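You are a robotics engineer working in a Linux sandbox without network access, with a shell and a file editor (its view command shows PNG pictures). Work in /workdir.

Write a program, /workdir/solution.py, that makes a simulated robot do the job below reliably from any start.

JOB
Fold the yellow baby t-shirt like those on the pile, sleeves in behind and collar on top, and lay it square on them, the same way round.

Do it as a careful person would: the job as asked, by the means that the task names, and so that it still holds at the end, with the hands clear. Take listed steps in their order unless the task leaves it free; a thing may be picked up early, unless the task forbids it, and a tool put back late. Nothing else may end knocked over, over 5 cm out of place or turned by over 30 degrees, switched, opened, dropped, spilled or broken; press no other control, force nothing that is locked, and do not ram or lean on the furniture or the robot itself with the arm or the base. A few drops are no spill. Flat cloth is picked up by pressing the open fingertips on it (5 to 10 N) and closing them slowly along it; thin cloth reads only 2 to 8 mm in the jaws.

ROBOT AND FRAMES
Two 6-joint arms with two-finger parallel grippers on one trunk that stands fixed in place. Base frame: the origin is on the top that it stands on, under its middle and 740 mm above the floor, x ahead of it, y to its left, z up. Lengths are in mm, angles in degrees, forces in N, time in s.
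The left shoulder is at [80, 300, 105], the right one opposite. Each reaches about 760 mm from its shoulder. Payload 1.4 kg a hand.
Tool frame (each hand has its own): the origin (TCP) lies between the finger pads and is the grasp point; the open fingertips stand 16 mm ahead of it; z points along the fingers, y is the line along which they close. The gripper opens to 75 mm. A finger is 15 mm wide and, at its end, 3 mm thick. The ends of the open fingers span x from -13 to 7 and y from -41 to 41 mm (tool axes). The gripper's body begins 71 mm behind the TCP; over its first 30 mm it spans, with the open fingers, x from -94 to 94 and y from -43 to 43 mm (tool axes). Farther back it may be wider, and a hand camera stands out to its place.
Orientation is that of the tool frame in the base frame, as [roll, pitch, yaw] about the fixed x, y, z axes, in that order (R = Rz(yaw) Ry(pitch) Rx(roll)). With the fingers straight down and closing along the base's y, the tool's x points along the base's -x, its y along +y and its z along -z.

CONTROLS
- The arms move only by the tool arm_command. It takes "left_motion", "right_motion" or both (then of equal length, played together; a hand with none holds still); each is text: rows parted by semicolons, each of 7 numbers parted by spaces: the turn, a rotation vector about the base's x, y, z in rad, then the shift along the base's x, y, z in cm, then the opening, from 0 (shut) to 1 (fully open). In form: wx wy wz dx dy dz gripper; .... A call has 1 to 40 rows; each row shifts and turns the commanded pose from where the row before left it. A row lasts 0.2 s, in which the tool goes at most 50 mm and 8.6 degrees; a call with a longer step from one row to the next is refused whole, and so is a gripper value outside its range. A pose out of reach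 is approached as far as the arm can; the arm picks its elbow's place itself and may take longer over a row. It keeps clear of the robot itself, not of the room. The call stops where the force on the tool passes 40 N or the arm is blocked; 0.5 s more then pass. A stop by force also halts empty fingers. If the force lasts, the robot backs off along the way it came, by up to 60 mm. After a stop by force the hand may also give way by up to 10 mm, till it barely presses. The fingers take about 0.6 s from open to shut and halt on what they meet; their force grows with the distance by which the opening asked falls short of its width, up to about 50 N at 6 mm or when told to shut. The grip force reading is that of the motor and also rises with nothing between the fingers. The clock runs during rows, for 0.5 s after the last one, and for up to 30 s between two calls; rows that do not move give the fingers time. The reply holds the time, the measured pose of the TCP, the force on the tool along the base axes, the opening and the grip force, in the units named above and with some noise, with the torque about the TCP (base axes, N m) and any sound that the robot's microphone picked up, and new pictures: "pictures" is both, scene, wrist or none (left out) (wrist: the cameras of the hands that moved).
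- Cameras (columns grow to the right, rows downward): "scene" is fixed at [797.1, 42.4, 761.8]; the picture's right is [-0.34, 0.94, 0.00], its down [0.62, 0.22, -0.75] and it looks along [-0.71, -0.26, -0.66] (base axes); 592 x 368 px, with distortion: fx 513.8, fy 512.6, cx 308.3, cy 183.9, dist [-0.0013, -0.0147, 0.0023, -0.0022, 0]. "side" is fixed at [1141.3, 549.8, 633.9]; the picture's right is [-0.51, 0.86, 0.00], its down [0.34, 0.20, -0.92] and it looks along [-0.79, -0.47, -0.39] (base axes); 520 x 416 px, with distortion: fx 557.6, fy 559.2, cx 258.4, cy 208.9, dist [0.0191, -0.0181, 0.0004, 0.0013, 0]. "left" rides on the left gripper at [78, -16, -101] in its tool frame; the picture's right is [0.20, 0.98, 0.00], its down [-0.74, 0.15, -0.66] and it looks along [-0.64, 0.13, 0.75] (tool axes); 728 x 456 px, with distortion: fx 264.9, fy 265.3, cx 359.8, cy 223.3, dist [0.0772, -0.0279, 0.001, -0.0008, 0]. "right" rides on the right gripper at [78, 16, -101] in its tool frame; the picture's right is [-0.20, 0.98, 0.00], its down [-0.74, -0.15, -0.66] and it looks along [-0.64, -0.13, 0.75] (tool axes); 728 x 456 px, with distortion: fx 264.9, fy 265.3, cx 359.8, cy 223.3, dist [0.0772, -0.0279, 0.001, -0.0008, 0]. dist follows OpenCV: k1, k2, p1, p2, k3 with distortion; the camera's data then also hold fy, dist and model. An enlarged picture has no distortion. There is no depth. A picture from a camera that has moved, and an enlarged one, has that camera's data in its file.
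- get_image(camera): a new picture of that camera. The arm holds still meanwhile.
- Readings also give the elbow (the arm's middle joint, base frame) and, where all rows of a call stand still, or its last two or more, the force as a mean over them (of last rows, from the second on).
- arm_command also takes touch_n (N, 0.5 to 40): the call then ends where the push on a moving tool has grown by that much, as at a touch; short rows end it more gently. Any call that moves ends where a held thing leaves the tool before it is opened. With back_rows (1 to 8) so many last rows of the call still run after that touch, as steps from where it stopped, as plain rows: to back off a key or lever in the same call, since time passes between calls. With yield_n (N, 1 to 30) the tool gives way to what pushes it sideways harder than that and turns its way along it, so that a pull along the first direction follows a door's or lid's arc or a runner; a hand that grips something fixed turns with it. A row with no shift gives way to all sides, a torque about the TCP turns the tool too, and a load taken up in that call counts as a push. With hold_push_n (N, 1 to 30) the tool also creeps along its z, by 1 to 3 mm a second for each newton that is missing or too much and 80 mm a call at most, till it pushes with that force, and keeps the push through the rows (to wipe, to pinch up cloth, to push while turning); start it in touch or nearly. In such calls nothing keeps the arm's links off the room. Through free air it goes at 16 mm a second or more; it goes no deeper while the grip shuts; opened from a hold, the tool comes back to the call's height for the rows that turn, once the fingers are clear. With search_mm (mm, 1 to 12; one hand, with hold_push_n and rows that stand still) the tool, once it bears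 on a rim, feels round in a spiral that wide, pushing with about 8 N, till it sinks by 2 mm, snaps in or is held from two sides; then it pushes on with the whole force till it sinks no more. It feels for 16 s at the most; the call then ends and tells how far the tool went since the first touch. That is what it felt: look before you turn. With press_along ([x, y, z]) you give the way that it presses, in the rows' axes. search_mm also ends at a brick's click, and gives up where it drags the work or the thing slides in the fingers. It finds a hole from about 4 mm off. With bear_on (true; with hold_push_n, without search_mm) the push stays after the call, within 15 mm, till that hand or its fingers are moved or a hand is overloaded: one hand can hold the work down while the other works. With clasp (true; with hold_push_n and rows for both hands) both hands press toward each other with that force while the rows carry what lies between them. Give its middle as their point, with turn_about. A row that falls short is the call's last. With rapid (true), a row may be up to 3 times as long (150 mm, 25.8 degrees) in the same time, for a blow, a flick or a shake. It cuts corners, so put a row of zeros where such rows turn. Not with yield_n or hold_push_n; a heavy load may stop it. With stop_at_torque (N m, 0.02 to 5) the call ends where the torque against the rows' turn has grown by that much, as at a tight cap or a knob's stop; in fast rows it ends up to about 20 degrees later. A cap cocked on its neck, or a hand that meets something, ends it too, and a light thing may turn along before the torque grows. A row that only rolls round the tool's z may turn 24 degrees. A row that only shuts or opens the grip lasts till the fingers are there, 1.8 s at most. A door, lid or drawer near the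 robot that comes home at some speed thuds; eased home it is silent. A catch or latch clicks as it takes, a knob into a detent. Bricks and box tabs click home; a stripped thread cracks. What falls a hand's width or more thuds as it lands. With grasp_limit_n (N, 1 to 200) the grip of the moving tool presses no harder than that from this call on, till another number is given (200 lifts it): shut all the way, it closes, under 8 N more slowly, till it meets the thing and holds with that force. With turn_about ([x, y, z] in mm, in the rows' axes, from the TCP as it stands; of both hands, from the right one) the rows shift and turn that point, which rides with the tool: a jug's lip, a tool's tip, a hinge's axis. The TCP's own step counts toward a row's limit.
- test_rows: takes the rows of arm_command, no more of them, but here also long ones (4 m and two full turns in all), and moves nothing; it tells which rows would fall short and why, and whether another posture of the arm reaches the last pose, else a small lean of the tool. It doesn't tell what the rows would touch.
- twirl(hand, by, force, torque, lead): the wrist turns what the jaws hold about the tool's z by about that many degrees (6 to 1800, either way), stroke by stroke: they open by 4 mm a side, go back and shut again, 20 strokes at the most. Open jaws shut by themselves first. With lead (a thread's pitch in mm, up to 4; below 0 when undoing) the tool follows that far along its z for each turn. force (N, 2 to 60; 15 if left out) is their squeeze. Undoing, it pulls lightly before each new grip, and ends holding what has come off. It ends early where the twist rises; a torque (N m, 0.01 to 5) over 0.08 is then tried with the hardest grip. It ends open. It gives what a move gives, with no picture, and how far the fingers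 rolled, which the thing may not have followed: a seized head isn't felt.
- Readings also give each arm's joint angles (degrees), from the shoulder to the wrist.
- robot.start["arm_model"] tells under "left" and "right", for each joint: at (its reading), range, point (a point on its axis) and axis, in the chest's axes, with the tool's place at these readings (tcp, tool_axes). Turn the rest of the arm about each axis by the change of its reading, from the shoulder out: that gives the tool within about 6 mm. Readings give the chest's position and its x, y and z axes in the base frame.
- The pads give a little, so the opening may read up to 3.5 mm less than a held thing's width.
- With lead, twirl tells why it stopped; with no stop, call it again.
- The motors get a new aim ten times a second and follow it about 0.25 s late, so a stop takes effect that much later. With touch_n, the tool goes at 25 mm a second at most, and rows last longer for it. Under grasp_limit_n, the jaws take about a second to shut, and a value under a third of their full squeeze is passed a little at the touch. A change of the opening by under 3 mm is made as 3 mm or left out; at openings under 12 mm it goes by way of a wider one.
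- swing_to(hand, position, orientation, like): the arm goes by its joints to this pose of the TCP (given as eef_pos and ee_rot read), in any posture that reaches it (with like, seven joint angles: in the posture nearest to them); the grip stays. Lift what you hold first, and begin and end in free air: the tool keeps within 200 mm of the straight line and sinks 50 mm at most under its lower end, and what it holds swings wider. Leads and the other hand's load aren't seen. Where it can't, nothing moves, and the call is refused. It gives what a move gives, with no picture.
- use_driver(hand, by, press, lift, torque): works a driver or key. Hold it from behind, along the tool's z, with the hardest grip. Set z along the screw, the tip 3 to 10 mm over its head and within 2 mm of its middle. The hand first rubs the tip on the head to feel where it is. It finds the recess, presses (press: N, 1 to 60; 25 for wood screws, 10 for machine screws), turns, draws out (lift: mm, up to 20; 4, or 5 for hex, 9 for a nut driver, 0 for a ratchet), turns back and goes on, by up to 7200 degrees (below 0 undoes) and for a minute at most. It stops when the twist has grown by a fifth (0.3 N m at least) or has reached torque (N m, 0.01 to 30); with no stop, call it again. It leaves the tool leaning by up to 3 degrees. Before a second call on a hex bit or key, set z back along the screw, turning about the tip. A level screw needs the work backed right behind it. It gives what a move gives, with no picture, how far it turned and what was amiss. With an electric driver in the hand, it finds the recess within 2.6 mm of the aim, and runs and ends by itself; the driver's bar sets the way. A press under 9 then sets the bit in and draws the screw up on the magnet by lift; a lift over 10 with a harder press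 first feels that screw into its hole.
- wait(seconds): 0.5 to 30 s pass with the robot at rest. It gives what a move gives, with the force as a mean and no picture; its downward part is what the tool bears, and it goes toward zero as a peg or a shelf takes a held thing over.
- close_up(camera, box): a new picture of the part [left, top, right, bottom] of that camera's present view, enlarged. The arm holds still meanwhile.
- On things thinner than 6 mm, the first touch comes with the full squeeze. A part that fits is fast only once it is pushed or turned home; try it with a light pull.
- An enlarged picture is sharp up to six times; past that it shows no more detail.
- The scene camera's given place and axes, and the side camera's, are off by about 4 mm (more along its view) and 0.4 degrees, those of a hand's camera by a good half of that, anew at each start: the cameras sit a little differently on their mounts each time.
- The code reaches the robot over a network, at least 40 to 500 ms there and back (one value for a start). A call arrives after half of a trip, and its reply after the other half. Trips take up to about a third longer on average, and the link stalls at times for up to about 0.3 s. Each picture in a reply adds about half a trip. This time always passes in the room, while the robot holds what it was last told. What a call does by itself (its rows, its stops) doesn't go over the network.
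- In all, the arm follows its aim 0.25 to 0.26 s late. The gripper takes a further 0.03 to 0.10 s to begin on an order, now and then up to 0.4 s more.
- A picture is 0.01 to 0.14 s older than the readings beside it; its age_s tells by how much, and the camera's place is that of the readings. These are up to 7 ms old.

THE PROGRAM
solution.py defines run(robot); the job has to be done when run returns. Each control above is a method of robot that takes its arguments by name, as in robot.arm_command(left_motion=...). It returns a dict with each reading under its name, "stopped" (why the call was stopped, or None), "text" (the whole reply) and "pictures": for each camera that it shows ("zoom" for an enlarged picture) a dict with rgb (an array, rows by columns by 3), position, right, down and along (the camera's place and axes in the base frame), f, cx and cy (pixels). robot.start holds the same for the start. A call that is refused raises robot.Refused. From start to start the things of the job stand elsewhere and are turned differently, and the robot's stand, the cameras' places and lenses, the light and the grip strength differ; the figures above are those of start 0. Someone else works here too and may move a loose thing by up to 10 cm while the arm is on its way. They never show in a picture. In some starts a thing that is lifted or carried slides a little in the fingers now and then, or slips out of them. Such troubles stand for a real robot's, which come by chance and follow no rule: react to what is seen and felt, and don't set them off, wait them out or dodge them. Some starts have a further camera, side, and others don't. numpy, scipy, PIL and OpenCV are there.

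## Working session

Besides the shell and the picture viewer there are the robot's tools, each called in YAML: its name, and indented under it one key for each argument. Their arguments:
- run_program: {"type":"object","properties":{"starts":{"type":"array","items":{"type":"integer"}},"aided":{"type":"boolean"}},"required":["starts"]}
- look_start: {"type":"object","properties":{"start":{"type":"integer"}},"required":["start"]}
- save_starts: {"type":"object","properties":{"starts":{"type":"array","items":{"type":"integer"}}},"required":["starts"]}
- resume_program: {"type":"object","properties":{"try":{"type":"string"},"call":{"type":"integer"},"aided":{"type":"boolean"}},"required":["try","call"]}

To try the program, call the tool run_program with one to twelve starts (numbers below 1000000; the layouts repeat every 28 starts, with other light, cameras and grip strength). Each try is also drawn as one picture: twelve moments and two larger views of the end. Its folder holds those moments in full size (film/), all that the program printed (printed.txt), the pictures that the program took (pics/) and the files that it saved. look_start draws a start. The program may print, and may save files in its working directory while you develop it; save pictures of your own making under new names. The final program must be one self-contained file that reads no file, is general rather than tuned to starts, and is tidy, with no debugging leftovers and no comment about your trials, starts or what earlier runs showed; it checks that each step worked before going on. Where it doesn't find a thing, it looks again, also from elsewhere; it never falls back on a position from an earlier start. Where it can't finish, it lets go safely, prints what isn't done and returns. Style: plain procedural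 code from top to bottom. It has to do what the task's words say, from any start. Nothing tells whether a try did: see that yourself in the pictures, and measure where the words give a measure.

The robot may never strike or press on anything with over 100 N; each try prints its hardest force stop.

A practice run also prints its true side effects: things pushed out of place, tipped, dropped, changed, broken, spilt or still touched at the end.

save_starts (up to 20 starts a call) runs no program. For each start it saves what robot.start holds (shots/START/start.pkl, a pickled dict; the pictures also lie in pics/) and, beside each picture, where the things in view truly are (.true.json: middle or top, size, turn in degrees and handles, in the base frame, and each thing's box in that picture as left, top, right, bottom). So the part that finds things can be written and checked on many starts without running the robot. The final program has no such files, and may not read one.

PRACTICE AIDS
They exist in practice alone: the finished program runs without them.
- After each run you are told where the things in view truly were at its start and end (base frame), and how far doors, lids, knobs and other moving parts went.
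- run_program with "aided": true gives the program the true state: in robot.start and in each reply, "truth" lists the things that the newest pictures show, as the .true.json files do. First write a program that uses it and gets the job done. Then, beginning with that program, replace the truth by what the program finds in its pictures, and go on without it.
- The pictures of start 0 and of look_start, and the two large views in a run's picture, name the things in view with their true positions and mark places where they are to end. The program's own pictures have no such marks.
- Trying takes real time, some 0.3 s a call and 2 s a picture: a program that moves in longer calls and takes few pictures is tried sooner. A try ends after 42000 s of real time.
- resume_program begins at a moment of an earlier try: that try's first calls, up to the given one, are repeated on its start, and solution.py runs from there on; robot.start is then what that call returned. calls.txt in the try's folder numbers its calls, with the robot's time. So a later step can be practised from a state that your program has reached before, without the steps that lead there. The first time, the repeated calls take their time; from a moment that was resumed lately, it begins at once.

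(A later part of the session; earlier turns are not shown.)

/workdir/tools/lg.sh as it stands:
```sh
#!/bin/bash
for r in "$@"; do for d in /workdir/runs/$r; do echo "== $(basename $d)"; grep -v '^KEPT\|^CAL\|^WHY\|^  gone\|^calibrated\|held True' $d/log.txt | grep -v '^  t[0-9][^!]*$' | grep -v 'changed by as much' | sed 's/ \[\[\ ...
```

run_program:
  starts: [29,32,33,37,39,50,54,35,42,47,28,46]
  aided: true

```text
start 29: the program ran to its end; ended at 653 s after 192 calls; force stops 0; side effects: none; picture: runs/061_start29/film.png
truly, at the start (base frame, mm): baby t-shirt middle [275.0, -188.0, 28.0], its own corners (two of the hem, then the upper outer ends) [[289.0, -161.0, 1.0], [252.0, -150.0, 1.0], [228.0, -229.0, 1.0], [308.0, -94.0, 24.0]], the middle of its top edge [350.0, -219.0, 8.0], 25% lying open; folded baby t-shirt middle [275.0, 183.0, 30.0], turned 97.0 degrees; folded baby t-shirt middle [278.0, 181.0, 10.0], turned 94.0 degrees
truly, at the end (base frame, mm): baby t-shirt middle [269.0, -108.0, 8.0], its own corners (two of the hem, then the upper outer ends) [[458.0, -143.0, 2.0], [352.0, 54.0, 2.0], [211.0, 22.0, 1.0], [307.0, -215.0, 30.0]], the middle of its top edge [216.0, -187.0, 20.0], 69% lying open
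Not done: the shirt has not come out neatly folded, after many tries

start 32: the program ran to its end; ended at 615 s after 212 calls; force stops 0; side effects: none; picture: runs/061_start32/film.png
truly, at the start (base frame, mm): baby t-shirt middle [229.0, -179.0, 28.0], its own corners (two of the hem, then the upper outer ends) [[258.0, -170.0, 1.0], [240.0, -137.0, 1.0], [167.0, -174.0, 1.0], [320.0, -138.0, 24.0]], the middle of its top edge [259.0, -254.0, 8.0], 25% lying open; folded baby t-shirt middle [232.0, 225.0, 30.0], turned 95.0 degrees; folded baby t-shirt middle [236.0, 223.0, 10.0], turned 93.0 degrees
truly, at the end (base frame, mm): baby t-shirt middle [275.0, -72.0, 9.0], its own corners (two of the hem, then the upper outer ends) [[322.0, 94.0, 2.0], [173.0, 83.0, 12.0], [257.0, -112.0, 24.0], [389.0, -138.0, 5.0]], the middle of its top edge [255.0, -218.0, 33.0], 66% lying open
Not done: the shirt has not come out neatly folded, after many tries

start 33: the program ran to its end; ended at 539 s after 185 calls; force stops 0; side effects: none; picture: runs/061_start33/film.png
truly, at the start (base frame, mm): baby t-shirt middle [190.0, -110.0, 28.0], its own corners (two of the hem, then the upper outer ends) [[212.0, -88.0, 1.0], [180.0, -67.0, 1.0], [134.0, -135.0, 1.0], [250.0, -30.0, 24.0]], the middle of its top edge [253.0, -161.0, 8.0], 25% lying open; folded baby t-shirt middle [239.0, 199.0, 30.0], turned 91.0 degrees; folded baby t-shirt middle [242.0, 196.0, 10.0], turned 89.0 degrees
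truly, at the end (base frame, mm): baby t-shirt middle [309.0, -65.0, 5.0], its own corners (two of the hem, then the upper outer ends) [[152.0, -183.0, 12.0], [126.0, 47.0, 9.0], [351.0, 110.0, 8.0], [435.0, -193.0, 15.0]], the middle of its top edge [460.0, -47.0, -13.0], 87% lying open
Not done: the shirt has not come out neatly folded, after many tries

start 37: the program ran to its end; ended at 529 s after 195 calls; force stops 0; side effects: none; picture: runs/061_start37/film.png
truly, at the start (base frame, mm): baby t-shirt middle [275.0, -191.0, 28.0], its own corners (two of the hem, then the upper outer ends) [[300.0, -172.0, 1.0], [271.0, -147.0, 1.0], [216.0, -209.0, 1.0], [345.0, -119.0, 24.0]], the middle of its top edge [332.0, -249.0, 8.0], 25% lying open; folded baby t-shirt middle [288.0, 192.0, 30.0], turned 90.0 degrees; folded baby t-shirt middle [292.0, 189.0, 10.0], turned 87.0 degrees
truly, at the end (base frame, mm): baby t-shirt middle [344.0, -86.0, 4.0], its own corners (two of the hem, then the upper outer ends) [[174.0, -228.0, 8.0], [178.0, 23.0, 3.0], [382.0, 87.0, 1.0], [443.0, -274.0, 9.0]], the middle of its top edge [498.0, -70.0, -4.0], 95% lying open
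Not done: the shirt has not come out neatly folded, after many tries

start 39: the program ran to its end; ended at 556 s after 194 calls; force stops 0; side effects: none; picture: runs/061_start39/film.png
truly, at the start (base frame, mm): baby t-shirt middle [274.0, -42.0, 28.0], its own corners (two of the hem, then the upper outer ends) [[299.0, -23.0, 1.0], [270.0, 2.0, 1.0], [214.0, -59.0, 1.0], [345.0, 29.0, 24.0]], the middle of its top edge [329.0, -101.0, 8.0], 25% lying open; folded baby t-shirt middle [244.0, 263.0, 30.0], turned 98.0 degrees; folded baby t-shirt middle [248.0, 261.0, 10.0], turned 95.0 degrees
truly, at the end (base frame, mm): baby t-shirt middle [393.0, -30.0, 13.0], its own corners (two of the hem, then the upper outer ends) [[462.0, -42.0, 6.0], [450.0, 15.0, 17.0], [399.0, -45.0, 16.0], [390.0, -64.0, 18.0]], the middle of its top edge [493.0, -9.0, -4.0], 31% lying open
Not done: the shirt has not come out neatly folded, after many tries

start 50: the program ran to its end; ended at 536 s after 193 calls; force stops 0; side effects: none; picture: runs/061_start50/film.png
truly, at the start (base frame, mm): baby t-shirt middle [273.0, -189.0, 28.0], its own corners (two of the hem, then the upper outer ends) [[303.0, -181.0, 1.0], [285.0, -147.0, 1.0], [212.0, -185.0, 1.0], [364.0, -148.0, 24.0]], the middle of its top edge [305.0, -264.0, 8.0], 25% lying open; folded baby t-shirt middle [279.0, 180.0, 30.0], turned 96.0 degrees; folded baby t-shirt middle [283.0, 177.0, 10.0], turned 93.0 degrees
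truly, at the end (base frame, mm): baby t-shirt middle [296.0, 181.0, 55.0], its own corners (two of the hem, then the upper outer ends) [[257.0, 100.0, 41.0], [243.0, 231.0, 52.0], [250.0, 192.0, 50.0], [276.0, 178.0, 57.0]], the middle of its top edge [235.0, 175.0, 42.0], 31% lying open; folded baby t-shirt middle [279.0, 180.0, 30.0], turned 96.0 degrees
Not done: the shirt has not come out neatly folded, after many tries

start 54: the program ran to its end; ended at 9380 s after 1112 calls; force stops 0; side effects: none; picture: runs/061_start54/film.png
truly, at the start (base frame, mm): baby t-shirt middle [232.0, -226.0, 28.0], its own corners (two of the hem, then the upper outer ends) [[259.0, -211.0, 1.0], [234.0, -182.0, 1.0], [171.0, -236.0, 1.0], [311.0, -164.0, 24.0]], the middle of its top edge [280.0, -291.0, 8.0], 25% lying open; folded baby t-shirt middle [328.0, 161.0, 30.0], turned 92.0 degrees; folded baby t-shirt middle [331.0, 159.0, 10.0], turned 89.0 degrees
truly, at the end (base frame, mm): baby t-shirt middle [343.0, -36.0, 8.0], its own corners (two of the hem, then the upper outer ends) [[170.0, -63.0, 16.0], [182.0, 16.0, 17.0], [411.0, 5.0, 13.0], [407.0, -41.0, 15.0]], the middle of its top edge [504.0, -50.0, 3.0], 58% lying open; folded baby t-shirt middle [328.0, 163.0, 30.0], turned 92.0 degrees
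Not done: the shirt has not come out neatly folded, after many tries

start 35: the program ran to its end; ended at 66 s after 21 calls; force stops 0; side effects: none; picture: runs/061_start35/film.png
truly, at the start (base frame, mm): baby t-shirt middle [222.0, -182.0, 28.0], its own corners (two of the hem, then the upper outer ends) [[193.0, -193.0, 1.0], [214.0, -225.0, 1.0], [284.0, -182.0, 1.0], [135.0, -231.0, 24.0]], the middle of its top edge [185.0, -110.0, 8.0], 25% lying open; shallow wash basket middle [421.0, 227.0, 28.0], turned -82.0 degrees; folded baby t-shirt middle [125.0, -557.0, 30.0], turned -89.0 degrees; folded baby t-shirt middle [121.0, -555.0, 10.0], turned -91.0 degrees
truly, at the end (base frame, mm): baby t-shirt middle [222.0, -182.0, 28.0], its own corners (two of the hem, then the upper outer ends) [[193.0, -193.0, 1.0], [214.0, -225.0, 1.0], [284.0, -182.0, 1.0], [135.0, -231.0, 24.0]], the middle of its top edge [185.0, -110.0, 8.0], 25% lying open
Not done: the pile of folded shirts is not to be seen

start 42: the program ran to its end; ended at 542 s after 191 calls; force stops 0; side effects: none; picture: runs/061_start42/film.png
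truly, at the start (base frame, mm): baby t-shirt middle [211.0, -153.0, 28.0], its own corners (two of the hem, then the upper outer ends) [[189.0, -175.0, 1.0], [222.0, -195.0, 1.0], [266.0, -125.0, 1.0], [153.0, -235.0, 24.0]], the middle of its top edge [146.0, -104.0, 8.0], 25% lying open; shallow wash basket middle [395.0, 307.0, 28.0], turned -76.0 degrees; folded baby t-shirt middle [186.0, -504.0, 30.0], turned -82.0 degrees; folded baby t-shirt middle [182.0, -502.0, 10.0], turned -85.0 degrees
truly, at the end (base frame, mm): baby t-shirt middle [308.0, -142.0, 6.0], its own corners (two of the hem, then the upper outer ends) [[435.0, 36.0, 2.0], [198.0, 23.0, 8.0], [155.0, -219.0, 2.0], [436.0, -196.0, 1.0]], the middle of its top edge [294.0, -294.0, 4.0], 87% lying open
Not done: the shirt has not come out neatly folded, after many tries

start 47: the program ran to its end; ended at 562 s after 198 calls; force stops 0; side effects: none; picture: runs/061_start47/film.png
truly, at the start (base frame, mm): baby t-shirt middle [217.0, -186.0, 28.0], its own corners (two of the hem, then the upper outer ends) [[189.0, -200.0, 1.0], [214.0, -230.0, 1.0], [278.0, -179.0, 1.0], [136.0, -244.0, 24.0]], the middle of its top edge [172.0, -119.0, 8.0], 25% lying open; shallow wash basket middle [394.0, 261.0, 28.0], turned -79.0 degrees; folded baby t-shirt middle [139.0, -537.0, 30.0], turned -86.0 degrees; folded baby t-shirt middle [135.0, -535.0, 10.0], turned -88.0 degrees
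truly, at the end (base frame, mm): baby t-shirt middle [313.0, -48.0, 18.0], its own corners (two of the hem, then the upper outer ends) [[261.0, -108.0, 2.0], [310.0, 64.0, 12.0], [281.0, -19.0, 13.0], [282.0, -64.0, 13.0]], the middle of its top edge [252.0, -31.0, 2.0], 30% lying open
Not done: the shirt has not come out neatly folded, after many tries

start 28: the program ran to its end; ended at 592 s after 194 calls; force stops 0; side effects: none; picture: runs/061_start28/film.png
truly, at the start (base frame, mm): baby t-shirt middle [244.0, -260.0, 28.0], its own corners (two of the hem, then the upper outer ends) [[265.0, -237.0, 1.0], [231.0, -218.0, 1.0], [189.0, -289.0, 1.0], [299.0, -176.0, 24.0]], the middle of its top edge [310.0, -307.0, 8.0], 25% lying open; folded baby t-shirt middle [265.0, 149.0, 30.0], turned 90.0 degrees; folded baby t-shirt middle [269.0, 146.0, 10.0], turned 87.0 degrees
truly, at the end (base frame, mm): baby t-shirt middle [326.0, -131.0, 4.0], its own corners (two of the hem, then the upper outer ends) [[159.0, -248.0, 13.0], [146.0, -9.0, 11.0], [389.0, -20.0, 1.0], [408.0, -325.0, 3.0]], the middle of its top edge [476.0, -135.0, -12.0], 92% lying open; folded baby t-shirt middle [271.0, 156.0, 30.0], turned 89.0 degrees
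Not done: the shirt has not come out neatly folded, after many tries

start 46: the program ran to its end; ended at 547 s after 199 calls; force stops 0; side effects: none; picture: runs/061_start46/film.png
truly, at the start (base frame, mm): baby t-shirt middle [229.0, -177.0, 28.0], its own corners (two of the hem, then the upper outer ends) [[250.0, -154.0, 1.0], [216.0, -136.0, 1.0], [175.0, -207.0, 1.0], [283.0, -93.0, 24.0]], the middle of its top edge [296.0, -223.0, 8.0], 25% lying open; folded baby t-shirt middle [275.0, 144.0, 30.0], turned 87.0 degrees; folded baby t-shirt middle [278.0, 141.0, 10.0], turned 85.0 degrees
truly, at the end (base frame, mm): baby t-shirt middle [289.0, 151.0, 56.0], its own corners (two of the hem, then the upper outer ends) [[237.0, 98.0, 53.0], [270.0, 213.0, 45.0], [222.0, 172.0, 64.0], [265.0, 151.0, 56.0]], the middle of its top edge [224.0, 169.0, 43.0], 31% lying open; folded baby t-shirt middle [279.0, 148.0, 30.0], turned 86.0 degrees
The t-shirt lies folded on the pile.
```

```bash
cd /workdir; W=130 tools/lg.sh '061*' | grep -v '  pile \[\|^EDGE' | sed 's/\.\([] ,]\)/\1/g; s/  */ /g; s/^SPREAD.*)\] /SP /' | awk '/^==/{printf "\n%s\n",$0;next}{printf "%s; ",$0}'; grep -h END runs/061*/log.txt | tr '\n' ' '
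```

```text
== 061_start28
SP 0 True 430.0; MISSED right; MISSED right; MISSED right; SP 0 True 430.0; SP 0 True 430.0; SP 381 True 430.0;  span 401;  flat? [ 412 -130] 180 widths [248 248 252 252] short [58 79 72 83 61] sleeves [203 197]; HEM [ 412 -130] -180 turn 202;  span 213;  flat? [313 27] -89 widths [250 250 251 253] short [-11 -13 -12 -11 -12] sleeves [166 183]; HEM [312 27] -88 direct 203;  span 198;  t198.5 real1158 n3 l [314 -34 359] lag[0 0 0] F[-2 3 -3] w44.5/0 | r [ 319 -234 372] lag[0 0 0] F[1 0 1] w44.0/0 !! left hand; SP 319 True 430.0;  span 384; HEM [ 410 -160] 177 up direct 202;  span 206; SP 368 True 430.0;  span 371; SP 247 True 430.0;  span 277; HEM [308 54] -75 up direct 163;  t345.4 real1793 n2 l [224 36 29] lag[0 0 0] F[0 0 2] w44.2/0 | r [401 83 31] lag[0 0 0] F[-2 -4 -1] w43.8/0 !! right hand o; MISSED left right;  t346.6 real1794 n3 l [226 32 29] lag[0 0 0] F[ 0 0 -2] w44.2/0 | r [401 80 59] lag[0 0 0] F[-3 -5 -2] w43.8/0 !! left hand;  t347.4 real1795 n1 l [226 31 29] lag[0 0 0] F[ 0 1 -2] w44.2/0 | r [390 59 21] lag[0 0 0] F[2 4 1] w43.8/0 !! left hand ou; MISSED left right;  t348.5 real1796 n3 l [226 30 30] lag[0 0 0] F[ 0 1 -2] w44.2/0 | r [398 69 48] lag[0 0 0] F[-3 -4 -1] w43.8/0 !! left hand;  t349.3 real1797 n1 l [225 33 30] lag[0 0 0] F[ 1 -3 0] w44.2/0 | r [396 66 48] lag[0 0 0] F[-4 -5 -2] w43.8/0 !! right han; MISSED left right;  t350.6 real1799 n3 l [225 34 34] lag[0 0 0] F[ 0 -1 -1] w44.2/0 | r [397 68 63] lag[0 0 0] F[-4 -6 -2] w43.8/0 !! left hand;  t351.6 real1800 n3 l [225 34 34] lag[0 0 0] F[ 0 -1 -1] w44.2/0 | r [397 67 64] lag[0 0 0] F[1 1 1] w43.8/0 !! right hand o; HEM [309 55] -75 up direct 162;  span 171; SP 371 True 430.0;  span 370; SP 269 False 430.0;  span 244; HEM [420 -81] -167 up direct 190;  span 200;  flat?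 [ 133 -144] 2 widths [231 205 190 179] short [-0 -0 -0 18 23] sleeves [134 120]; SP 361 True 430.0;  span 397; SP 253 True 430.0;  span 301; HEM [272 48] -81 up direct 193;  span 214;  flat? [ 148 -132] 3 widths [247 242 242 241] short [-0 -0 -0 0 3] sleeves [150 206]; SLIDE [ 146 -110] [ 55 102 235 118]; END 19 2986; 
== 061_start29
SP 0 True 430.0; SP 0 True 430.0; SP 392 True 430.0;  span 408; SP 412 True 430.0;  span 407; HEM [ 400 -153] -177 up direct 194;  span 200;  flat? [ 166 -107] 6 widths [231 222 219 213] short [ 22 -0 -0 -0 -11] sleeves [150 136]; HEM [ 166 -109] 2 direct 182;  span 220;  flat? [178 -89] 1 widths [244 244 248 244] short [-0 -0 -0 -0 -0] sleeves [165 187]; SIDE 1.0 [('right', 'body'), ('left', 'sleeve')];  held [83 84 90 56] [1, 1, 1, 0];  held [79 79 80 51] [1, 1, 1, 0];  edges [174 -93] 2.3 [79 80 82 84 83 82 80] [119 124 123 121 161 176 133]; SLIDE [170 -20] [ 55 60 235 62];  edges [176 -21] -5.6 [79 84 87 89 89 91 92] [121 123 123 121 160 190 135]; SIDE -1.0 [('left', 'body'), ('right', 'sleeve')];  held [90 89 87 85] [1, 1, 1, 1];  held [81 81 78 78] [1, 1, 1, 1];  edges [171 -26] -4.3 [79 83 86 88 89 89 87] [75 79 83 86 84 85 86]; HALF 336.84; PACKET [319 -32] -5.68 [181 172] 181.18 0.92;  pile now [277 191] -174.21 [17950, 5724, 9071]; RESULT [-88 71 -84 95] turn 0.56 [160 179] 0.96 collar [177 -4] 0.72; SP 0 False 250.0; SP 206 True 430.0;  span 189; HEM [156 -70] 3 up turn 192;  span 210;  flat? [296 15] -85 widths [257 263 292 312] short [100 33 41 73 71] sleeves [176 147]; HEM [300 15] -90 direct 207;  span 213;  flat? [428 -6] -151 widths [208 220 231 256] short [62 60 26 5 -4] sleeves [191 165]; HEM [430 -7] -145 turn 158;  span 165; SP 357 True 430.0;  span 380; SP 265 False 430.0;  span 257; HEM [416 -45] -158 up direct 190; END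 19 3208; 
== 061_start32
SP 0 True 430.0; SP 0 True 430.0; SP 0 True 430.0;  t118.2 real756 n14 l [309 302 369] lag[0 0 0] F[ 0 1 -2] w0.0/46 | r [ 286 -531 412] lag[0 0 0] F[ 1 -1 0] w0.0/44 !! right ; SP 0 True 430.0;  t149.4 real916 n12 l [314 309 360] lag[0 0 0] F[ 0 -2 -1] w0.0/45 | r [ 337 -490 383] lag[0 0 0] F[-1 0 -3] w0.0/42 !! right ; SP 324 True 430.0; MISSED right;  span 392;  held False; SP 219 True 430.0;  span 256;  flat? [296 97] -78 widths [210 218 222 226] short [57 71 59 68 41] sleeves [136 138]; HEM [296 97] -82 direct 164;  held False;  flat? [203 -30] 6 widths [232 234 234 229] short [0 0 0 0 0] sleeves [156 153]; HEM [202 -25] 9 direct 182;  span 198;  t298.2 real1698 n18 l [318 285 379] lag[0 0 0] F[ 0 0 -2] w0.0/37 | r [ 241 -549 439] lag[0 0 0] F[-2 0 -2] w0.0/45 !! right; SP 309 True 430.0; MISSED right; MISSED right; MISSED right; SP 304 True 430.0;  span 303; SP 0 True 430.0; MISSED right; MISSED right; MISSED right; SP 346 True 430.0; MOVED; SP 0 True 430.0; MISSED right; SP 0 True 430.0;  t470.7 real2523 n13 l [310 300 371] lag[0 0 0] F[ 0 -1 2] w0.0/45 | r [ 270 -537 422] lag[0 0 0] F[ 1 -1 3] w0.0/46 !! right; SP 325 True 430.0;  span 390;  t506.9 real2671 n13 l [326 252 318] lag[0 0 0] F[ 0 0 -2] w0.0/40 | r [ 281 -500 339] lag[0 0 0] F[-1 0 -2] w0.0/44 !! right; SP 260 True 430.0;  span 257; SP 356 True 430.0;  span 398; SP 272 True 430.0; MISSED right;  span 249; SP 306 True 430.0; END 19 3094; 
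== 061_start33
SP 0 True 430.0; SP 382 True 430.0;  span 398;  flat? [ 409 -127] 180 widths [249 250 251 251] short [65 85 75 86 63] sleeves [202 201]; HEM [ 408 -124] -180 turn 200;  span 210;  flat? [309 24] -88 widths [255 255 259 258] short [-10 -6 -7 -6 -3] sleeves [139 170]; HEM [303 23] -88 direct 207;  span 211;  flat? [136 -85] 5 widths [251 254 254 253] short [-0 0 -0 -0 -0] sleeves [198 195]; SLIDE [ 126 -120] [ 55 -106 235 -137];  edges [ 123 -126] 3.9 [127 131 131 131 174 202 165] [125 126 127 127 174 194 160]; SIDE 1.0 [('right', 'body'), ('left', 'sleeve')];  held [77 75 72 79] [1, 1, 1, 1];  edges [ 116 -129] 6.2 [83 81 78 74 67 60 66] [126 126 127 127 173 198 163]; SLIDE [126 -20] [ 55 62 235 41];  edges [129 -34] -0.7 [87 87 83 78 70 65 73] [125 126 127 127 173 201 165]; SIDE -1.0 [('left', 'body'), ('right', 'sleeve')];  held [79 80 82 84] [1, 1, 1, 1];  edges [126 -47] 1.8 [88 87 83 77 70 60 61] [70 68 71 78 82 86 92]; HALF 333.69; PACKET [261 -52] 0.28 [185 160] 184.83 0.94;  pile now [243 204] -177.58 [9314, 4812, 4180]; RESULT [-87 62 -80 90] turn -0.33 [149 170] 0.92 collar [94 31] 0.39; SP 0 False 250.0; SP 200 True 430.0;  span 186; SP 0 True 430.0; SP 360 True 430.0;  span 380; SP 334 True 430.0;  span 337;  flat? [ 289 -251] 99 widths [222 212 178 191] short [22 33 13 -2 15] sleeves [117 132]; SP 372 True 430.0;  span 402; SP 387 True 430.0;  span 392; HEM [ 393 -142] -177 up direct 194;  span 209;  flat? [131 -76] 3 widths [240 238 232 228] short [-0 0 -0 0 -0] sleeves [171 162]; SP 393 True 430.0; END 19 2916; 
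== 061_start35
END 0 136; 
== 061_start37
SP 0 True 430.0; MISSED right; MISSED right; MISSED right; SP 0 True 430.0; SP 375 True 430.0;  span 404;  flat? [ 403 -119] -177 widths [248 253 256 259] short [76 94 83 89 66] sleeves [205 199]; HEM [ 404 -121] -175 turn 199;  span 218;  flat? [306 15] -92 widths [252 254 254 252] short [ -5 -5 -12 1 -23] sleeves [168 155]; HEM [303 15] -93 direct 204;  span 211;  flat? [ 172 -111] 6 widths [248 250 253 254] short [-0 -0 -0 -0 -0] sleeves [160 205]; SLIDE [168 -90] [ 25 103 25 -104];  edges [170 -99] 3.8 [121 119 124 124 126 152 140] [125 124 125 127 171 201 172]; SIDE 1.0 [('right', 'body'), ('left', 'sleeve')];  held [ 80 109 106 68] [1, 1, 1, 0];  held [73 87 78 45] [1, 1, 1, 0];  edges [167 -96] 2.7 [81 79 79 78 76 70 69] [125 125 126 127 168 196 180]; SLIDE [168 -20] [ 55 59 235 50];  edges [169 -24] -4.1 [87 86 83 81 78 74 72] [125 125 126 127 168 197 176]; SIDE -1.0 [('left', 'body'), ('right', 'sleeve')];  held [88 86 85 84] [1, 1, 1, 1];  held [82 78 76 75] [1, 1, 1, 1];  edges [168 -32] -3.5 [87 86 83 81 77 73 69] [80 73 74 76 79 83 82]; HALF 343.68; PACKET [307 -38] -6.22 [193 159] 193.24 0.91;  pile now [293 200] -179.16 [2170, 5159, 6814]; RESULT [-106 96 -76 88] turn 6.47 [191 165] 0.85 collar [196 -10] 0.65; SP 0 False 250.0; SP 199 True 430.0;  span 202; SP 0 True 430.0; SP 393 True 430.0;  span 408; SP 397 True 430.0;  span 400;  flat? [ 401 -154] 176 widths [251 253 253 251] short [69 90 82 92 72] sleeves [204 198]; HEM [ 401 -154] 176 turn 204;  span 216;  flat? [308 15] -90 widths [252 253 253 252] short [ -6 -7 -10 -11 -18] sleeves [181 153]; HEM [305 15] -91 direct 204;  span 210;  flat? [ 170 -105] 5 widths [248 249 252 252] short [-0 -0 -0 -0 -0] sleeves [173 200]; SIDE 1.0 [('right', 'body'), ('left', 'sleeve')];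 END 19 2802; 
== 061_start39
SP 0 True 430.0; SP 0 True 430.0; SP 339 True 430.0;  span 392; SP 294 True 430.0;  span 324; SP 390 True 430.0;  span 406;  t172.4 real995 n16 r [ 187 -274 23] lag[0 0 0] F[ 2 -1 0] w40.3/0 | l [188 114 21] lag[0 0 0] F[ 0 1 -1] w39.6/0 !! right ; SP 377 True 430.0;  span 397; HEM [398 -66] -179 up direct 204;  span 213;  flat? [159 -40] -2 widths [250 251 249 246] short [-0 -0 -0 0 2] sleeves [168 176]; SIDE 1.0 [('right', 'body'), ('left', 'sleeve')];  held [73 82 94 96] [1, 1, 1, 1];  held [67 73 84 85] [1, 1, 1, 1];  edges [158 -38] -1.4 [79 82 80 74 70 74 69] [125 126 125 124 124 156 176]; SIDE -1.0 [('left', 'body'), ('right', 'sleeve')];  held [61 75 84 86] [1, 1, 1, 1];  edges [156 -50] 2.5 [80 82 80 74 68 68 63] [73 67 66 67 69 86 98]; HALF 335.39; PACKET [303 -47] 0.24 [178 163] 177.69 0.88;  pile now [247 265] -171.99 [1240, 4064, 881]; RESULT [-91 58 -92 89] turn 4.23 [148 180] 0.82 collar [142 45] 0.47; SP 0 False 250.0; SP 250 True 430.0;  span 316; HEM [ 276 -152] 122 up direct 184;  span 218;  flat? [150 -39] -2 widths [246 243 240 236] short [ 6 0 -0 -0 -9] sleeves [186 131]; HEM [150 -42] -4 direct 198;  span 215;  flat? [171 -44] 4 widths [249 247 244 241] short [-0 0 0 0 -0] sleeves [193 152]; SIDE 1.0 [('right', 'body'), ('left', 'sleeve')];  held [76 76 76 76] [1, 1, 1, 1];  edges [167 -42] 3.7 [76 76 76 76 77 79 77] [124 124 121 119 143 150 130]; SIDE -1.0 [('left', 'body'), ('right', 'sleeve')];  held [ 91 96 101 53] [1, 1, 1, 0];  held [78 77 81 82] [1, 1, 1, 1];  edges [168 -54] 6.3 [76 76 76 76 76 77 74] [75 79 80 82 81 83 87]; HALF 329.39; PACKET [314 -39] 5.59 [173 157] 174.21 0.95; END 19 2949; 
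== 061_start42
SP 0 True 430.0; SP 348 True 430.0;  span 398;  t83.5 real473 n16 r [ 189 -284 42] lag[0 0 0] F[ 1 -3 1] w56.2/0 | l [181 99 24] lag[0 0 0] F[ 2 1 -2] w56.2/0 !! right h; SP 383 True 430.0;  span 396;  flat? [408 -97] 178 widths [235 236 239 243] short [ 73 96 89 100 77] sleeves [186 198]; HEM [408 -96] 180 turn 186;  span 208;  flat? [320 20] -90 widths [241 244 244 246] short [ 1 8 5 9 12] sleeves [174 158]; HEM [320 20] -87 direct 191;  span 210;  flat? [172 -46] 3 widths [236 239 244 245] short [-12 -2 -7 -1 -3] sleeves [188 158]; SLIDE [170 -70] [ 55 -100 235 -137];  edges [167 -79] 5.0 [117 117 124 124 163 189 149] [119 120 121 124 136 157 154]; SIDE 1.0 [('right', 'body'), ('left', 'sleeve')];  held [92 91 88 85] [1, 1, 1, 1];  held [86 84 81 13] [1, 1, 1, 0];  edges [159 -80] 7.1 [74 78 80 78 74 70 63] [119 120 120 124 139 161 160]; SLIDE [170 -20] [ 55 58 235 50];  edges [172 -27] -2.5 [83 85 86 85 80 76 71] [118 120 122 124 140 156 153]; SIDE -1.0 [('left', 'body'), ('right', 'sleeve')];  held [ 88 101 89 58] [1, 1, 1, 0];  held [73 89 72 40] [1, 1, 1, 0];  edges [169 -37] -1.4 [83 86 86 84 81 76 68] [73 67 67 66 64 62 61]; HALF 334.64; PACKET [307 -34] -2.44 [183 150] 182.66 0.91; RESULT [ 86 259 349 533] turn 159.42 [154 176] 0.87 collar [87 36] 0.34; SP 210 True 430.0;  span 210; HEM [ 305 -179] 125 up direct 177;  span 206;  flat? [181 -52] -1 widths [243 226 222 219] short [58 56 36 38 36] sleeves [165 136]; HEM [181 -56] -1 direct 201;  span 212;  flat? [172 -47] 0 widths [238 239 241 243] short [29 29 25 24 23] sleeves [169 166]; HEM [172 -50] 0 direct 195;  span 211;  flat? [176 -40] -3 widths [234 238 239 240] short [28 27 21 23 21] sleeves [173 173]; SP 336 True 430.0;  span 357; SP 269 True 430.0;  span 270;  flat? [429 -42] 169 widths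 [235 235 234 244] short [33 47 50 70 59] sleeves [185 152]; HEM [428 -49] 172 turn 186;  span 211; HEM [316 25] -89 up direct 202; END 19 2879; 
== 061_start46
SP 0 True 430.0; SP 383 True 430.0;  span 402;  flat? [ 399 -135] -179 widths [249 249 252 258] short [74 93 83 91 70] sleeves [200 204]; HEM [ 399 -134] -178 turn 201;  span 210;  flat? [310 25] -89 widths [253 254 255 257] short [-11 -12 -10 -9 -8] sleeves [143 161]; HEM [307 25] -89 direct 204;  span 211;  flat? [ 144 -141] 6 widths [246 249 256 256] short [-0 -0 -0 -0 -0] sleeves [177 177]; SIDE 1.0 [('right', 'body'), ('left', 'sleeve')];  held [85 85 85 40] [1, 1, 1, 0];  held [82 81 81 37] [1, 1, 1, 0];  edges [ 142 -136] 4.3 [83 83 86 90 91 93 92] [122 124 126 126 165 169 151]; SLIDE [143 -45] [ 55 63 235 72];  edges [145 -52] -3.0 [85 90 93 93 94 96 95] [123 124 125 127 171 196 157]; SIDE -1.0 [('left', 'body'), ('right', 'sleeve')];  held [91 88 86 82] [1, 1, 1, 1];  held [84 82 80 75] [1, 1, 1, 1];  edges [141 -69] -0.5 [86 90 92 93 94 95 95] [71 73 79 85 79 79 75]; HALF 336.21; PACKET [288 -70] 5.98 [179 177] 179.24 0.91;  pile now [281 151] 177.7 [23752, 7667, 8832]; RESULT [-83 73 -90 95] turn 3.48 [154 182] 0.97 collar [175 7] 0.7; SP 0 False 250.0; SP 253 True 430.0;  span 366; HEM [ 281 -262] 123 up direct 194;  span 208;  flat? [ 147 -132] 7 widths [238 233 222 226] short [-0 0 -0 -0 8] sleeves [141 162]; HEM [ 147 -141] 2 direct 190;  span 219;  flat? [ 151 -131] 2 widths [243 240 241 242] short [-0 0 -0 -0 -0] sleeves [149 180]; SIDE 1.0 [('right', 'body'), ('left', 'sleeve')];  held [-67 -64 -16 112] [0, 0, 0, 1];  held [83 82 80 97] [1, 1, 1, 1];  edges [ 149 -127] 1.9 [78 80 79 78 73 70 82] [119 119 120 117 156 174 153]; SLIDE [143 -30] [ 55 60 235 50];  edges [154 -44] 1.4 [79 82 83 81 79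 78 94] [119 119 119 117 155 179 147]; SIDE -1.0 [('left', 'body'), ('right', 'sleeve')];  held [100 97 100 89] [1, 1, 1, 1];  held [88 89 86 76] [1, 1, 1, 1];  edges [150 -52] 2.6 [78 82 82 82 80 77 95] [76 83 86 85 79 71 65]; HALF 331.22; PACKET [298 -54] 12.25 [181 166] 180.58 0.91;  pile now [282 151] 178.24 [24212, 4244, 8237]; RESULT [-82 88 -90 84] turn -0.96 [171 173] 0.88 collar [184 -6] 0.72; END 18 2895; 
== 061_start47
SP 0 True 430.0; SP 0 True 430.0; MISSED right; MISSED right; MISSED right; SP 0 True 430.0; SP 330 True 430.0;  span 364; SP 209 True 430.0;  span 224;  flat? [426 -61] -174 widths [240 234 225 211] short [48 52 28 31 43] sleeves [122 139]; HEM [426 -61] -173 turn 192;  span 209;  flat? [308 21] -90 widths [251 246 240 236] short [ 24 21 -10 -8 1] sleeves [125 132]; HEM [305 21] -92 direct 202;  span 209;  flat? [176 -88] 3 widths [249 245 238 231] short [18 31 -1 -0 12] sleeves [125 133]; HEM [176 -86] 2 direct 200;  span 215;  flat? [167 -88] 1 widths [253 253 248 241] short [17 26 1 15 13] sleeves [130 128]; SP 349 True 430.0;  span 362; SP 288 True 430.0;  span 309;  flat? [ 300 -210] 114 widths [221 209 190 152] short [107 91 18 60 173] sleeves [111 113]; HEM [ 301 -210] 116 turn 174;  span 212;  flat? [301 19] -92 widths [243 245 239 231] short [23 11 -5 14 20] sleeves [151 170]; HEM [310 19] -91 direct 195;  span 206;  flat? [174 -82] -1 widths [246 245 239 228] short [14 1 -6 19 12] sleeves [132 171]; HEM [173 -77] 0 direct 197;  span 213;  flat? [177 -80] -3 widths [248 250 247 242] short [11 0 -5 9 9] sleeves [151 172]; SIDE 1.0 [('right', 'body'), ('left', 'sleeve')];  held [ 86 115 111 69] [1, 1, 1, 0];  held [79 93 86 47] [1, 1, 1, 0];  edges [170 -82] -2.0 [77 81 82 80 77 70 67] [123 123 125 123 169 169 129]; SLIDE [170 -20] [ 55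 60 235 51];  edges [178 -36] 1.6 [82 85 86 87 86 81 77] [123 124 124 120 172 178 125]; SIDE -1.0 [('left', 'body'), ('right', 'sleeve')];  held [83 81 82 24] [1, 1, 1, 0];  held [87 80 32 21] [1, 1, 0, 0];  edges [174 -43] 3.3 [81 85 86 87 86 79 76] [76 73 77 82 80 86 86]; HALF 329.94; PACKET [312 -35] 1.42 [182 171] 182.5 0.91; RESULT [118 295 386 582] turn 165.56 [160 194] 0.85 collar [178 -9] 0.64; SP 0 True 430.0; END 19 2882; 
< truncated lines 23-26 >
...9] [121 121 120 117 153 184 158]; SIDE 1.0 None;  edges [ 160 -127] 4.1 [125 114 122 120 118 182 132] [122 121 120 117 116 183 159]; SIDE 1.0 None;  edges [ 161 -127] 4.5 [125 114 121 120 118 181 131] [121 121 120 117 150 184 158];  flat? [ 161 -127] 4 widths [246 235 241 237] short [-10 -12 -20 -12 -9] sleeves [184 192]; SIDE 1.0 None;  edges [ 162 -127] 4.5 [125 114 122 119 118 181 131] [121 121 120 117 153 184 158]; SIDE 1.0 None;  edges [ 161 -127] 4.5 [125 114 121 119 118 181 130] [121 121 120 117 151 184 158]; SIDE 1.0 None;  edges [ 161 -127] 4.5 [125 114 121 119 118 180 131] [121 120 120 117 154 184 158];  flat? [ 161 -127] 5 widths [246 235 242 238] short [ -9 -12 -19 -11 -9] sleeves [184 193]; SIDE 1.0 None;  edges [ 161 -127] 4.4 [125 114 121 120 117 181 131] [122 121 120 118 152 184 159]; SIDE 1.0 None;  edges [ 162 -128] 5.0 [125 114 120 118 116 178 131] [121 121 120 118 157 186 158]; SIDE 1.0 None;  edges [ 161 -127] 4.5 [125 114 121 119 118 181 131] [122 121 120 117 152 183 158];  flat? [ 162 -127] 4 widths [246 235 241 237] short [ -9 -12 -19 -11 -9] sleeves [184 193]; SIDE 1.0 None;  edges [ 161 -127] 4.8 [125 114 121 119 117 180 131] [121 121 120 117 156 186 157]; SIDE 1.0 None;  edges [ 161 -127] 4.5 [125 114 121 119 118 181 131] [122 121 120 117 154 184 159]; SIDE 1.0 None;  edges [ 161 -127] 4.5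 [125 114 121 119 117 180 132] [122 121 120 117 154 185 157];  flat? [ 161 -127] 4 widths [246 235 241 237] short [ -9 -11 -18 -11 -9] sleeves [184 192]; SIDE 1.0 None;  edges [ 161 -127] 4.5 [125 114 121 119 117 181 130] [122 121 120 117 154 184 157]; SIDE 1.0 None;  edges [ 161 -127] 4.6 [125 114 120 119 117 181 132] [122 121 120 117 154 184 158]; SIDE 1.0 None;  edges [ 162 -127] 4.6 [125 114 120 119 117 181 131] [122 121 120 117 154 184 158];  flat? [ 162 -127] 4 widths [246 236 240 237] short [-10 -12 -20 -10 -8] sleeves [185 192]; SIDE 1.0 None;  edges [ 162 -127] 4.4 [125 114 121 119 118 181 131] [121 120 120 117 149 183 158]; SIDE 1.0 None;  edges [ 162 -127] 4.5 [125 114 121 119 118 181 131] [122 120 120 117 153 183 159]; SIDE 1.0 None;  edges [ 162 -127] 4.4 [125 114 120 119 118 181 131] [122 121 120 117 150 183 158];  flat? [ 162 -127] 4 widths [246 236 240 236] short [-10 -11 -19 -11 -9] sleeves [185 192]; SIDE 1.0 None;  edges [ 161 -127] 4.2 [124 113 121 119 118 182 131] [122 121 120 117 151 183 158]; SIDE 1.0 None;  edges [ 162 -126] 3.9 [124 114 122 120 119 184 130] [122 121 120 117 115 181 160]; SIDE 1.0 None;  edges [ 162 -126] 4.0 [124 113 120 120 119 183 130] [122 121 120 117 115 182 159];  flat? [ 161 -127] 4 widths [246 235 241 237] short [-10 -12 -18 -12 -9] sleeves [184 193]; SIDE 1.0 None;  edges [ 162 -127] 4.3 [124 113 121 120 118 181 129] [121 120 120 118 151 184 159]; SIDE 1.0 None;  edges [ 162 -127] 4.7 [125 114 121 119 117 180 130] [121 121 120 117 155 185 157]; SIDE 1.0 None;  edges [ 161 -127] 4.6 [125 114 121 119 118 180 131] [121 121 120 117 153 185 157];  flat? [ 161 -127] 4 widths [246 236 240 237] short [-10 -12 -20 -11 -9] sleeves [184 192]; SIDE 1.0 None;  edges [ 161 -127] 4.5 [125 114 121 119 117 181 130] [122 121 120 117 154 184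 157]; SIDE 1.0 None;  edges [ 162 -127] 4.7 [125 114 121 119 117 180 130] [122 121 120 117 153 185 158]; SIDE 1.0 None;  edges [ 161 -127] 4.5 [125 114 121 119 117 180 131] [122 121 120 117 153 184 158];  flat? [ 162 -127] 4 widths [246 235 241 237] short [ -9 -12 -20 -11 -9] sleeves [184 192]; SIDE 1.0 None;  edges [ 162 -127] 4.4 [125 114 121 119 118 181 130] [122 121 120 117 151 184 158]; SIDE 1.0 None;  edges [ 162 -127] 4.5 [125 114 122 119 118 181 131] [122 121 120 117 153 184 157]; SIDE 1.0 None;  edges [ 162 -127] 4.7 [125 114 121 119 117 179 131] [121 121 120 117 153 184 158];  flat? [ 160 -126] 4 widths [245 233 238 234] short [ -5 -7 -16 -10 -6] sleeves [184 190]; SIDE 1.0 None;  edges [ 162 -128] 4.3 [126 115 123 121 120 183 132] [121 120 119 115 147 181 157]; SIDE 1.0 None;  edges [ 161 -128] 4.2 [126 115 122 121 120 183 133] [121 119 118 116 149 181 156]; SIDE 1.0 None;  edges [ 162 -127] 4.0 [125 114 122 121 120 185 132] [121 119 119 115 114 180 157];  flat? [ 161 -127] 4 widths [246 235 241 237] short [-10 -11 -20 -11 -8] sleeves [184 192]; SIDE 1.0 None;  edges [ 161 -127] 4.4 [125 114 121 120 118 181 132] [121 120 120 117 149 184 158]; SIDE 1.0 None;  edges [ 161 -128] 4.7 [126 114 121 119 117 180 132] [121 120 120 117 155 185 156]; SIDE 1.0 None;  edges [ 161 -127] 4.7 [125 114 121 119 117 180 131] [121 120 120 117 155 185 158];  flat? [ 162 -127] 4 widths [247 236 241 237] short [-10 -11 -20 -11 -9] sleeves [185 192]; SIDE 1.0 None;  edges [ 161 -126] 4.0 [124 113 122 120 118 182 131] [122 121 120 117 115 182 159]; SIDE 1.0 None;  edges [ 162 -127] 4.4 [125 113 121 119 118 182 130] [122 121 120 117 153 183 158]; SIDE 1.0 None;  edges [ 162 -127] 4.4 [124 114 121 119 118 182 131] [122 121 120 117 149 183 158];  flat? [ 161 -127] 4 widths [246 235 241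 237] short [ -9 -11 -20 -12 -9] sleeves [184 192]; SIDE 1.0 None;  edges [ 162 -127] 4.6 [125 114 121 119 118 181 130] [122 121 120 117 154 185 157]; SIDE 1.0 None;  edges [ 161 -127] 4.4 [125 114 122 120 118 180 132] [122 121 120 117 152 184 157]; SIDE 1.0 None;  edges [ 161 -127] 4.4 [125 114 121 119 118 181 131] [121 120 120 117 147 184 158];  flat? [ 162 -127] 4 widths [246 235 241 237] short [-10 -12 -17 -10 -8] sleeves [185 192]; SIDE 1.0 None;  edges [ 162 -127] 4.7 [125 114 121 119 117 180 131] [121 121 120 117 154 185 158]; SIDE 1.0 None;  edges [ 160 -125] 5.1 [124 112 117 115 114 178 129] [121 121 120 118 158 187 151]; SIDE 1.0 None;  edges [ 162 -127] 4.4 [125 114 120 120 117 182 129] [121 121 120 117 153 183 159];  flat? [ 161 -127] 4 widths [246 235 242 237] short [-11 -12 -20 -12 -9] sleeves [185 192]; SIDE 1.0 None;  edges [ 161 -128] 4.8 [125 114 122 119 117 179 131] [121 121 120 118 154 185 157]; SIDE 1.0 None;  edges [ 161 -127] 4.5 [125 114 121 120 118 181 132] [122 121 120 118 154 184 158]; SIDE 1.0 None;  edges [ 162 -127] 4.4 [125 114 121 119 117 181 130] [122 121 120 117 154 184 158];  flat? [ 162 -127] 4 widths [246 235 241 237] short [-10 -12 -20 -11 -8] sleeves [184 192]; SIDE 1.0 None;  edges [ 161 -127] 4.5 [125 114 121 119 118 180 131] [122 121 120 117 154 184 158]; SIDE 1.0 None;  edges [ 161 -127] 4.5 [125 114 121 119 118 180 132] [122 121 120 117 152 184 158]; SIDE 1.0 None;  edges [ 162 -127] 4.6 [125 114 121 119 118 180 131] [121 120 120 117 153 184 158];  flat? [ 162 -127] 4 widths [246 236 241 237] short [-10 -12 -20 -10 -8] sleeves [184 192]; SIDE 1.0 None;  edges [ 161 -127] 4.5 [125 114 121 120 118 181 132] [121 121 120 118 146 183 158]; SIDE 1.0 None;  edges [ 161 -127] 4.7 [125 114 121 118 117 180 131] [122 121 120 117 155 185 157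]; SIDE 1.0 None;  edges [ 161 -127] 4.7 [125 114 120 118 117 179 131] [122 121 120 118 155 185 157];  flat? [ 162 -127] 5 widths [246 235 242 237] short [ -9 -13 -20 -10 -8] sleeves [185 192]; SIDE 1.0 None;  edges [ 162 -127] 4.5 [125 114 121 119 117 181 130] [122 121 120 118 151 184 160]; SIDE 1.0 None;  edges [ 162 -127] 4.5 [125 114 121 119 117 180 131] [122 121 120 117 152 184 158]; SIDE 1.0 None;  edges [ 161 -127] 4.3 [125 114 121 120 118 181 130] [121 120 120 118 152 184 158];  flat? [ 161 -127] 4 widths [246 236 240 237] short [ -9 -12 -19 -11 -9] sleeves [184 192]; SIDE 1.0 None;  edges [ 161 -127] 4.4 [125 114 121 119 118 181 131] [122 121 120 117 153 183 158]; SIDE 1.0 None;  edges [ 162 -126] 4.2 [124 114 121 120 118 182 130] [121 120 120 117 115 182 158]; SIDE 1.0 None;  edges [ 161 -127] 4.3 [125 114 121 119 118 181 131] [122 121 120 117 151 184 157];  flat? [ 161 -128] 4 widths [247 235 240 237] short [ -9 -12 -19 -12 -9] sleeves [184 192]; SIDE 1.0 None;  edges [ 161 -127] 4.3 [125 114 121 120 118 181 131] [122 121 120 116 151 183 158]; SIDE 1.0 None;  edges [ 161 -127] 4.1 [125 114 122 120 119 182 132] [122 121 120 117 116 183 158]; SIDE 1.0 None;  edges [ 162 -127] 4.2 [125 114 121 120 118 182 130] [122 121 120 117 147 182 159];  flat? [ 161 -127] 4 widths [246 235 242 237] short [-10 -12 -20 -12 -9] sleeves [184 192]; SIDE 1.0 None;  edges [ 161 -127] 4.7 [125 114 120 119 117 180 131] [122 121 120 117 154 185 158]; SIDE 1.0 None;  edges [ 162 -127] 4.7 [125 114 120 119 117 179 131] [122 121 120 117 155 185 158]; SIDE 1.0 None;  edges [ 161 -127] 4.7 [125 114 121 119 117 180 131] [122 121 120 117 153 184 158];  flat? [ 160 -127] 4 widths [246 235 241 238] short [-10 -12 -21 -13 -10] sleeves [185 192]; SIDE 1.0 None;  edges [ 161 -127] 4.3 [125 114 122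 120 119 181 131] [121 120 120 117 152 184 158]; SIDE 1.0 None;  edges [ 161 -127] 4.3 [125 114 122 119 119 181 132] [122 121 120 117 146 184 158]; SIDE 1.0 None;  edges [ 162 -127] 4.3 [124 114 121 120 118 181 129] [121 120 120 117 151 184 159];  flat? [ 161 -127] 4 widths [246 235 240 237] short [-10 -12 -20 -12 -9] sleeves [184 192]; SIDE 1.0 None;  edges [ 162 -127] 4.8 [125 114 121 119 117 180 130] [121 121 120 117 155 185 157]; SIDE 1.0 None;  edges [ 162 -127] 4.4 [125 114 121 120 118 181 131] [122 121 120 117 154 184 158]; SIDE 1.0 None;  edges [ 163 -127] 4.4 [125 114 121 119 118 181 128] [121 120 120 117 153 184 159];  flat? [ 163 -127] 4 widths [246 236 241 237] short [-10 -12 -20 -10 -8] sleeves [185 192]; SIDE 1.0 None;  edges [ 161 -127] 4.7 [125 114 120 118 116 180 130] [122 121 120 117 154 185 157]; SIDE 1.0 None;  edges [ 162 -127] 4.7 [125 114 121 119 117 179 131] [122 121 120 117 154 185 158]; SIDE 1.0 None;  edges [ 162 -127] 4.7 [125 114 121 119 117 180 130] [121 121 120 117 156 185 157];  flat? [ 161 -127] 4 widths [246 236 241 237] short [ -9 -12 -20 -11 -9] sleeves [184 193]; SIDE 1.0 None;  edges [ 162 -127] 4.4 [125 114 121 120 118 181 130] [122 121 120 117 151 184 158]; SIDE 1.0 None;  edges [ 161 -127] 4.4 [125 114 121 119 118 181 131] [121 120 120 118 150 184 158]; SIDE 1.0 None;  edges [ 162 -127] 4.9 [125 114 121 119 117 179 129] [121 121 120 118 156 185 158];  flat? [ 161 -128] 4 widths [246 235 241 237] short [-10 -12 -19 -12 -9] sleeves [184 193]; SIDE 1.0 None;  edges [ 161 -127] 4.6 [125 114 121 119 118 180 131] [121 121 120 117 153 184 158]; SIDE 1.0 None;  edges [ 161 -128] 4.8 [125 114 120 118 117 179 130] [121 121 120 117 155 185 158]; SIDE 1.0 None;  edges [ 162 -127] 4.7 [125 114 121 119 117 180 131] [121 121 120 117 154 185 158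];  flat? [ 161 -127] 4 widths [246 235 241 237] short [-10 -11 -20 -12 -9] sleeves [184 192]; SIDE 1.0 None;  edges [ 161 -127] 4.2 [124 114 121 120 118 181 132] [121 120 120 117 116 183 160]; SIDE 1.0 None;  edges [ 162 -127] 4.3 [125 114 122 120 118 181 131] [122 121 120 117 151 184 158]; SIDE 1.0 None;  edges [ 162 -127] 4.6 [125 114 121 119 118 180 130] [121 121 120 117 154 184 158];  flat? [ 161 -127] 4 widths [246 235 242 237] short [ -9 -12 -19 -12 -9] sleeves [184 192]; SIDE 1.0 None;  edges [ 161 -127] 4.6 [125 114 121 118 117 179 131] [122 121 120 117 154 185 157]; SIDE 1.0 None;  edges [ 162 -127] 4.4 [125 113 121 120 118 181 130] [121 120 120 117 152 184 160]; SIDE 1.0 None;  edges [ 162 -127] 4.6 [125 114 121 119 118 179 130] [122 121 120 117 154 185 157];  flat? [ 162 -127] 4 widths [246 236 241 237] short [ -9 -11 -20 -11 -9] sleeves [184 191]; SIDE 1.0 None;  edges [ 161 -127] 4.2 [125 114 121 120 119 182 132] [122 121 120 117 153 183 157]; SIDE 1.0 None;  edges [ 161 -127] 4.3 [125 114 121 119 118 182 132] [122 121 120 117 153 184 158]; SIDE 1.0 None;  edges [ 162 -127] 4.6 [125 115 121 119 118 180 130] [121 121 120 117 155 184 157];  flat? [ 161 -127] 4 widths [246 235 241 237] short [-10 -12 -19 -12 -9] sleeves [184 193]; SIDE 1.0 None;  edges [ 163 -127] 4.6 [125 114 122 120 117 181 129] [121 120 120 117 153 184 158]; SIDE 1.0 None;  edges [ 162 -127] 4.5 [125 114 121 120 118 181 130] [122 121 120 117 154 183 158]; SIDE 1.0 None;  edges [ 162 -127] 4.7 [125 114 121 119 118 180 131] [121 121 120 118 153 185 158];  flat? [ 161 -127] 4 widths [246 236 241 236] short [ -9 -12 -19 -11 -9] sleeves [184 192]; SIDE 1.0 None;  edges [ 162 -126] 4.6 [125 114 120 118 117 181 129] [122 121 120 117 149 184 159]; SIDE 1.0 None;  edges [ 162 -127] 4.7 [125 114 120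 118 117 180 129] [122 121 120 117 154 185 158]; SIDE 1.0 None;  edges [ 160 -127] 4.8 [125 113 120 118 117 179 132] [121 121 120 117 155 185 155];  flat? [ 161 -127] 4 widths [246 236 240 237] short [ -9 -11 -20 -12 -9] sleeves [184 192]; SIDE 1.0 None;  edges [ 162 -127] 4.2 [124 114 121 120 118 182 129] [121 120 120 117 116 183 159]; SIDE 1.0 None;  edges [ 161 -127] 4.6 [125 114 121 119 118 180 130] [121 121 120 117 154 184 157]; SIDE 1.0 None;  edges [ 162 -127] 4.3 [125 114 121 120 118 182 130] [122 121 120 117 147 183 157];  flat? [ 162 -127] 4 widths [246 236 240 237] short [ -9 -12 -19 -12 -9] sleeves [185 191]; SIDE 1.0 None;  edges [ 161 -127] 4.2 [125 114 122 120 119 182 132] [121 120 120 117 149 183 158]; SIDE 1.0 None;  edges [ 162 -127] 4.4 [125 114 121 119 118 181 130] [122 121 120 117 150 183 157]; SIDE 1.0 None;  edges [ 162 -127] 4.5 [125 114 121 120 118 181 130] [122 121 120 117 154 183 158];  flat? [ 161 -127] 4 widths [246 235 242 237] short [-10 -12 -20 -12 -9] sleeves [184 192]; SIDE 1.0 None;  edges [ 161 -127] 4.4 [125 114 121 119 118 181 131] [122 120 120 117 152 183 159]; SIDE 1.0 None;  edges [ 164 -127] 4.2 [124 113 121 119 118 181 127] [121 120 120 117 117 185 163]; SIDE 1.0 [('right', 'body'), ('left', 'sleeve')];  held [91 91 89 85] [1, 1, 1, 1];  held [83 81 79 76] [1, 1, 1, 1];  edges [ 159 -128] 4.8 [80 82 85 84 84 80 74] [121 120 120 118 151 185 159]; SLIDE [170 -20] [ 55 62 235 61];  edges [173 -21] -5.2 [82 89 91 90 89 88 83] [121 120 120 117 160 189 152]; SIDE -1.0 [('left', 'body'), ('right', 'sleeve')];  held [79 83 86 92] [1, 1, 1, 1];  held [76 81 80 79] [1, 1, 1, 1];  edges [170 -28] -4.2 [83 89 90 90 88 85 79] [73 74 74 73 71 77 82]; HALF 334.65; END 19 17847; END 19 2986 END 19 3208 END 19 3094 END 19 2916 END 0 136 END 19 2802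 END 19 2949 END 19 2879 END 18 2895 END 19 2882 END 19 2630 END 19 17847 
```

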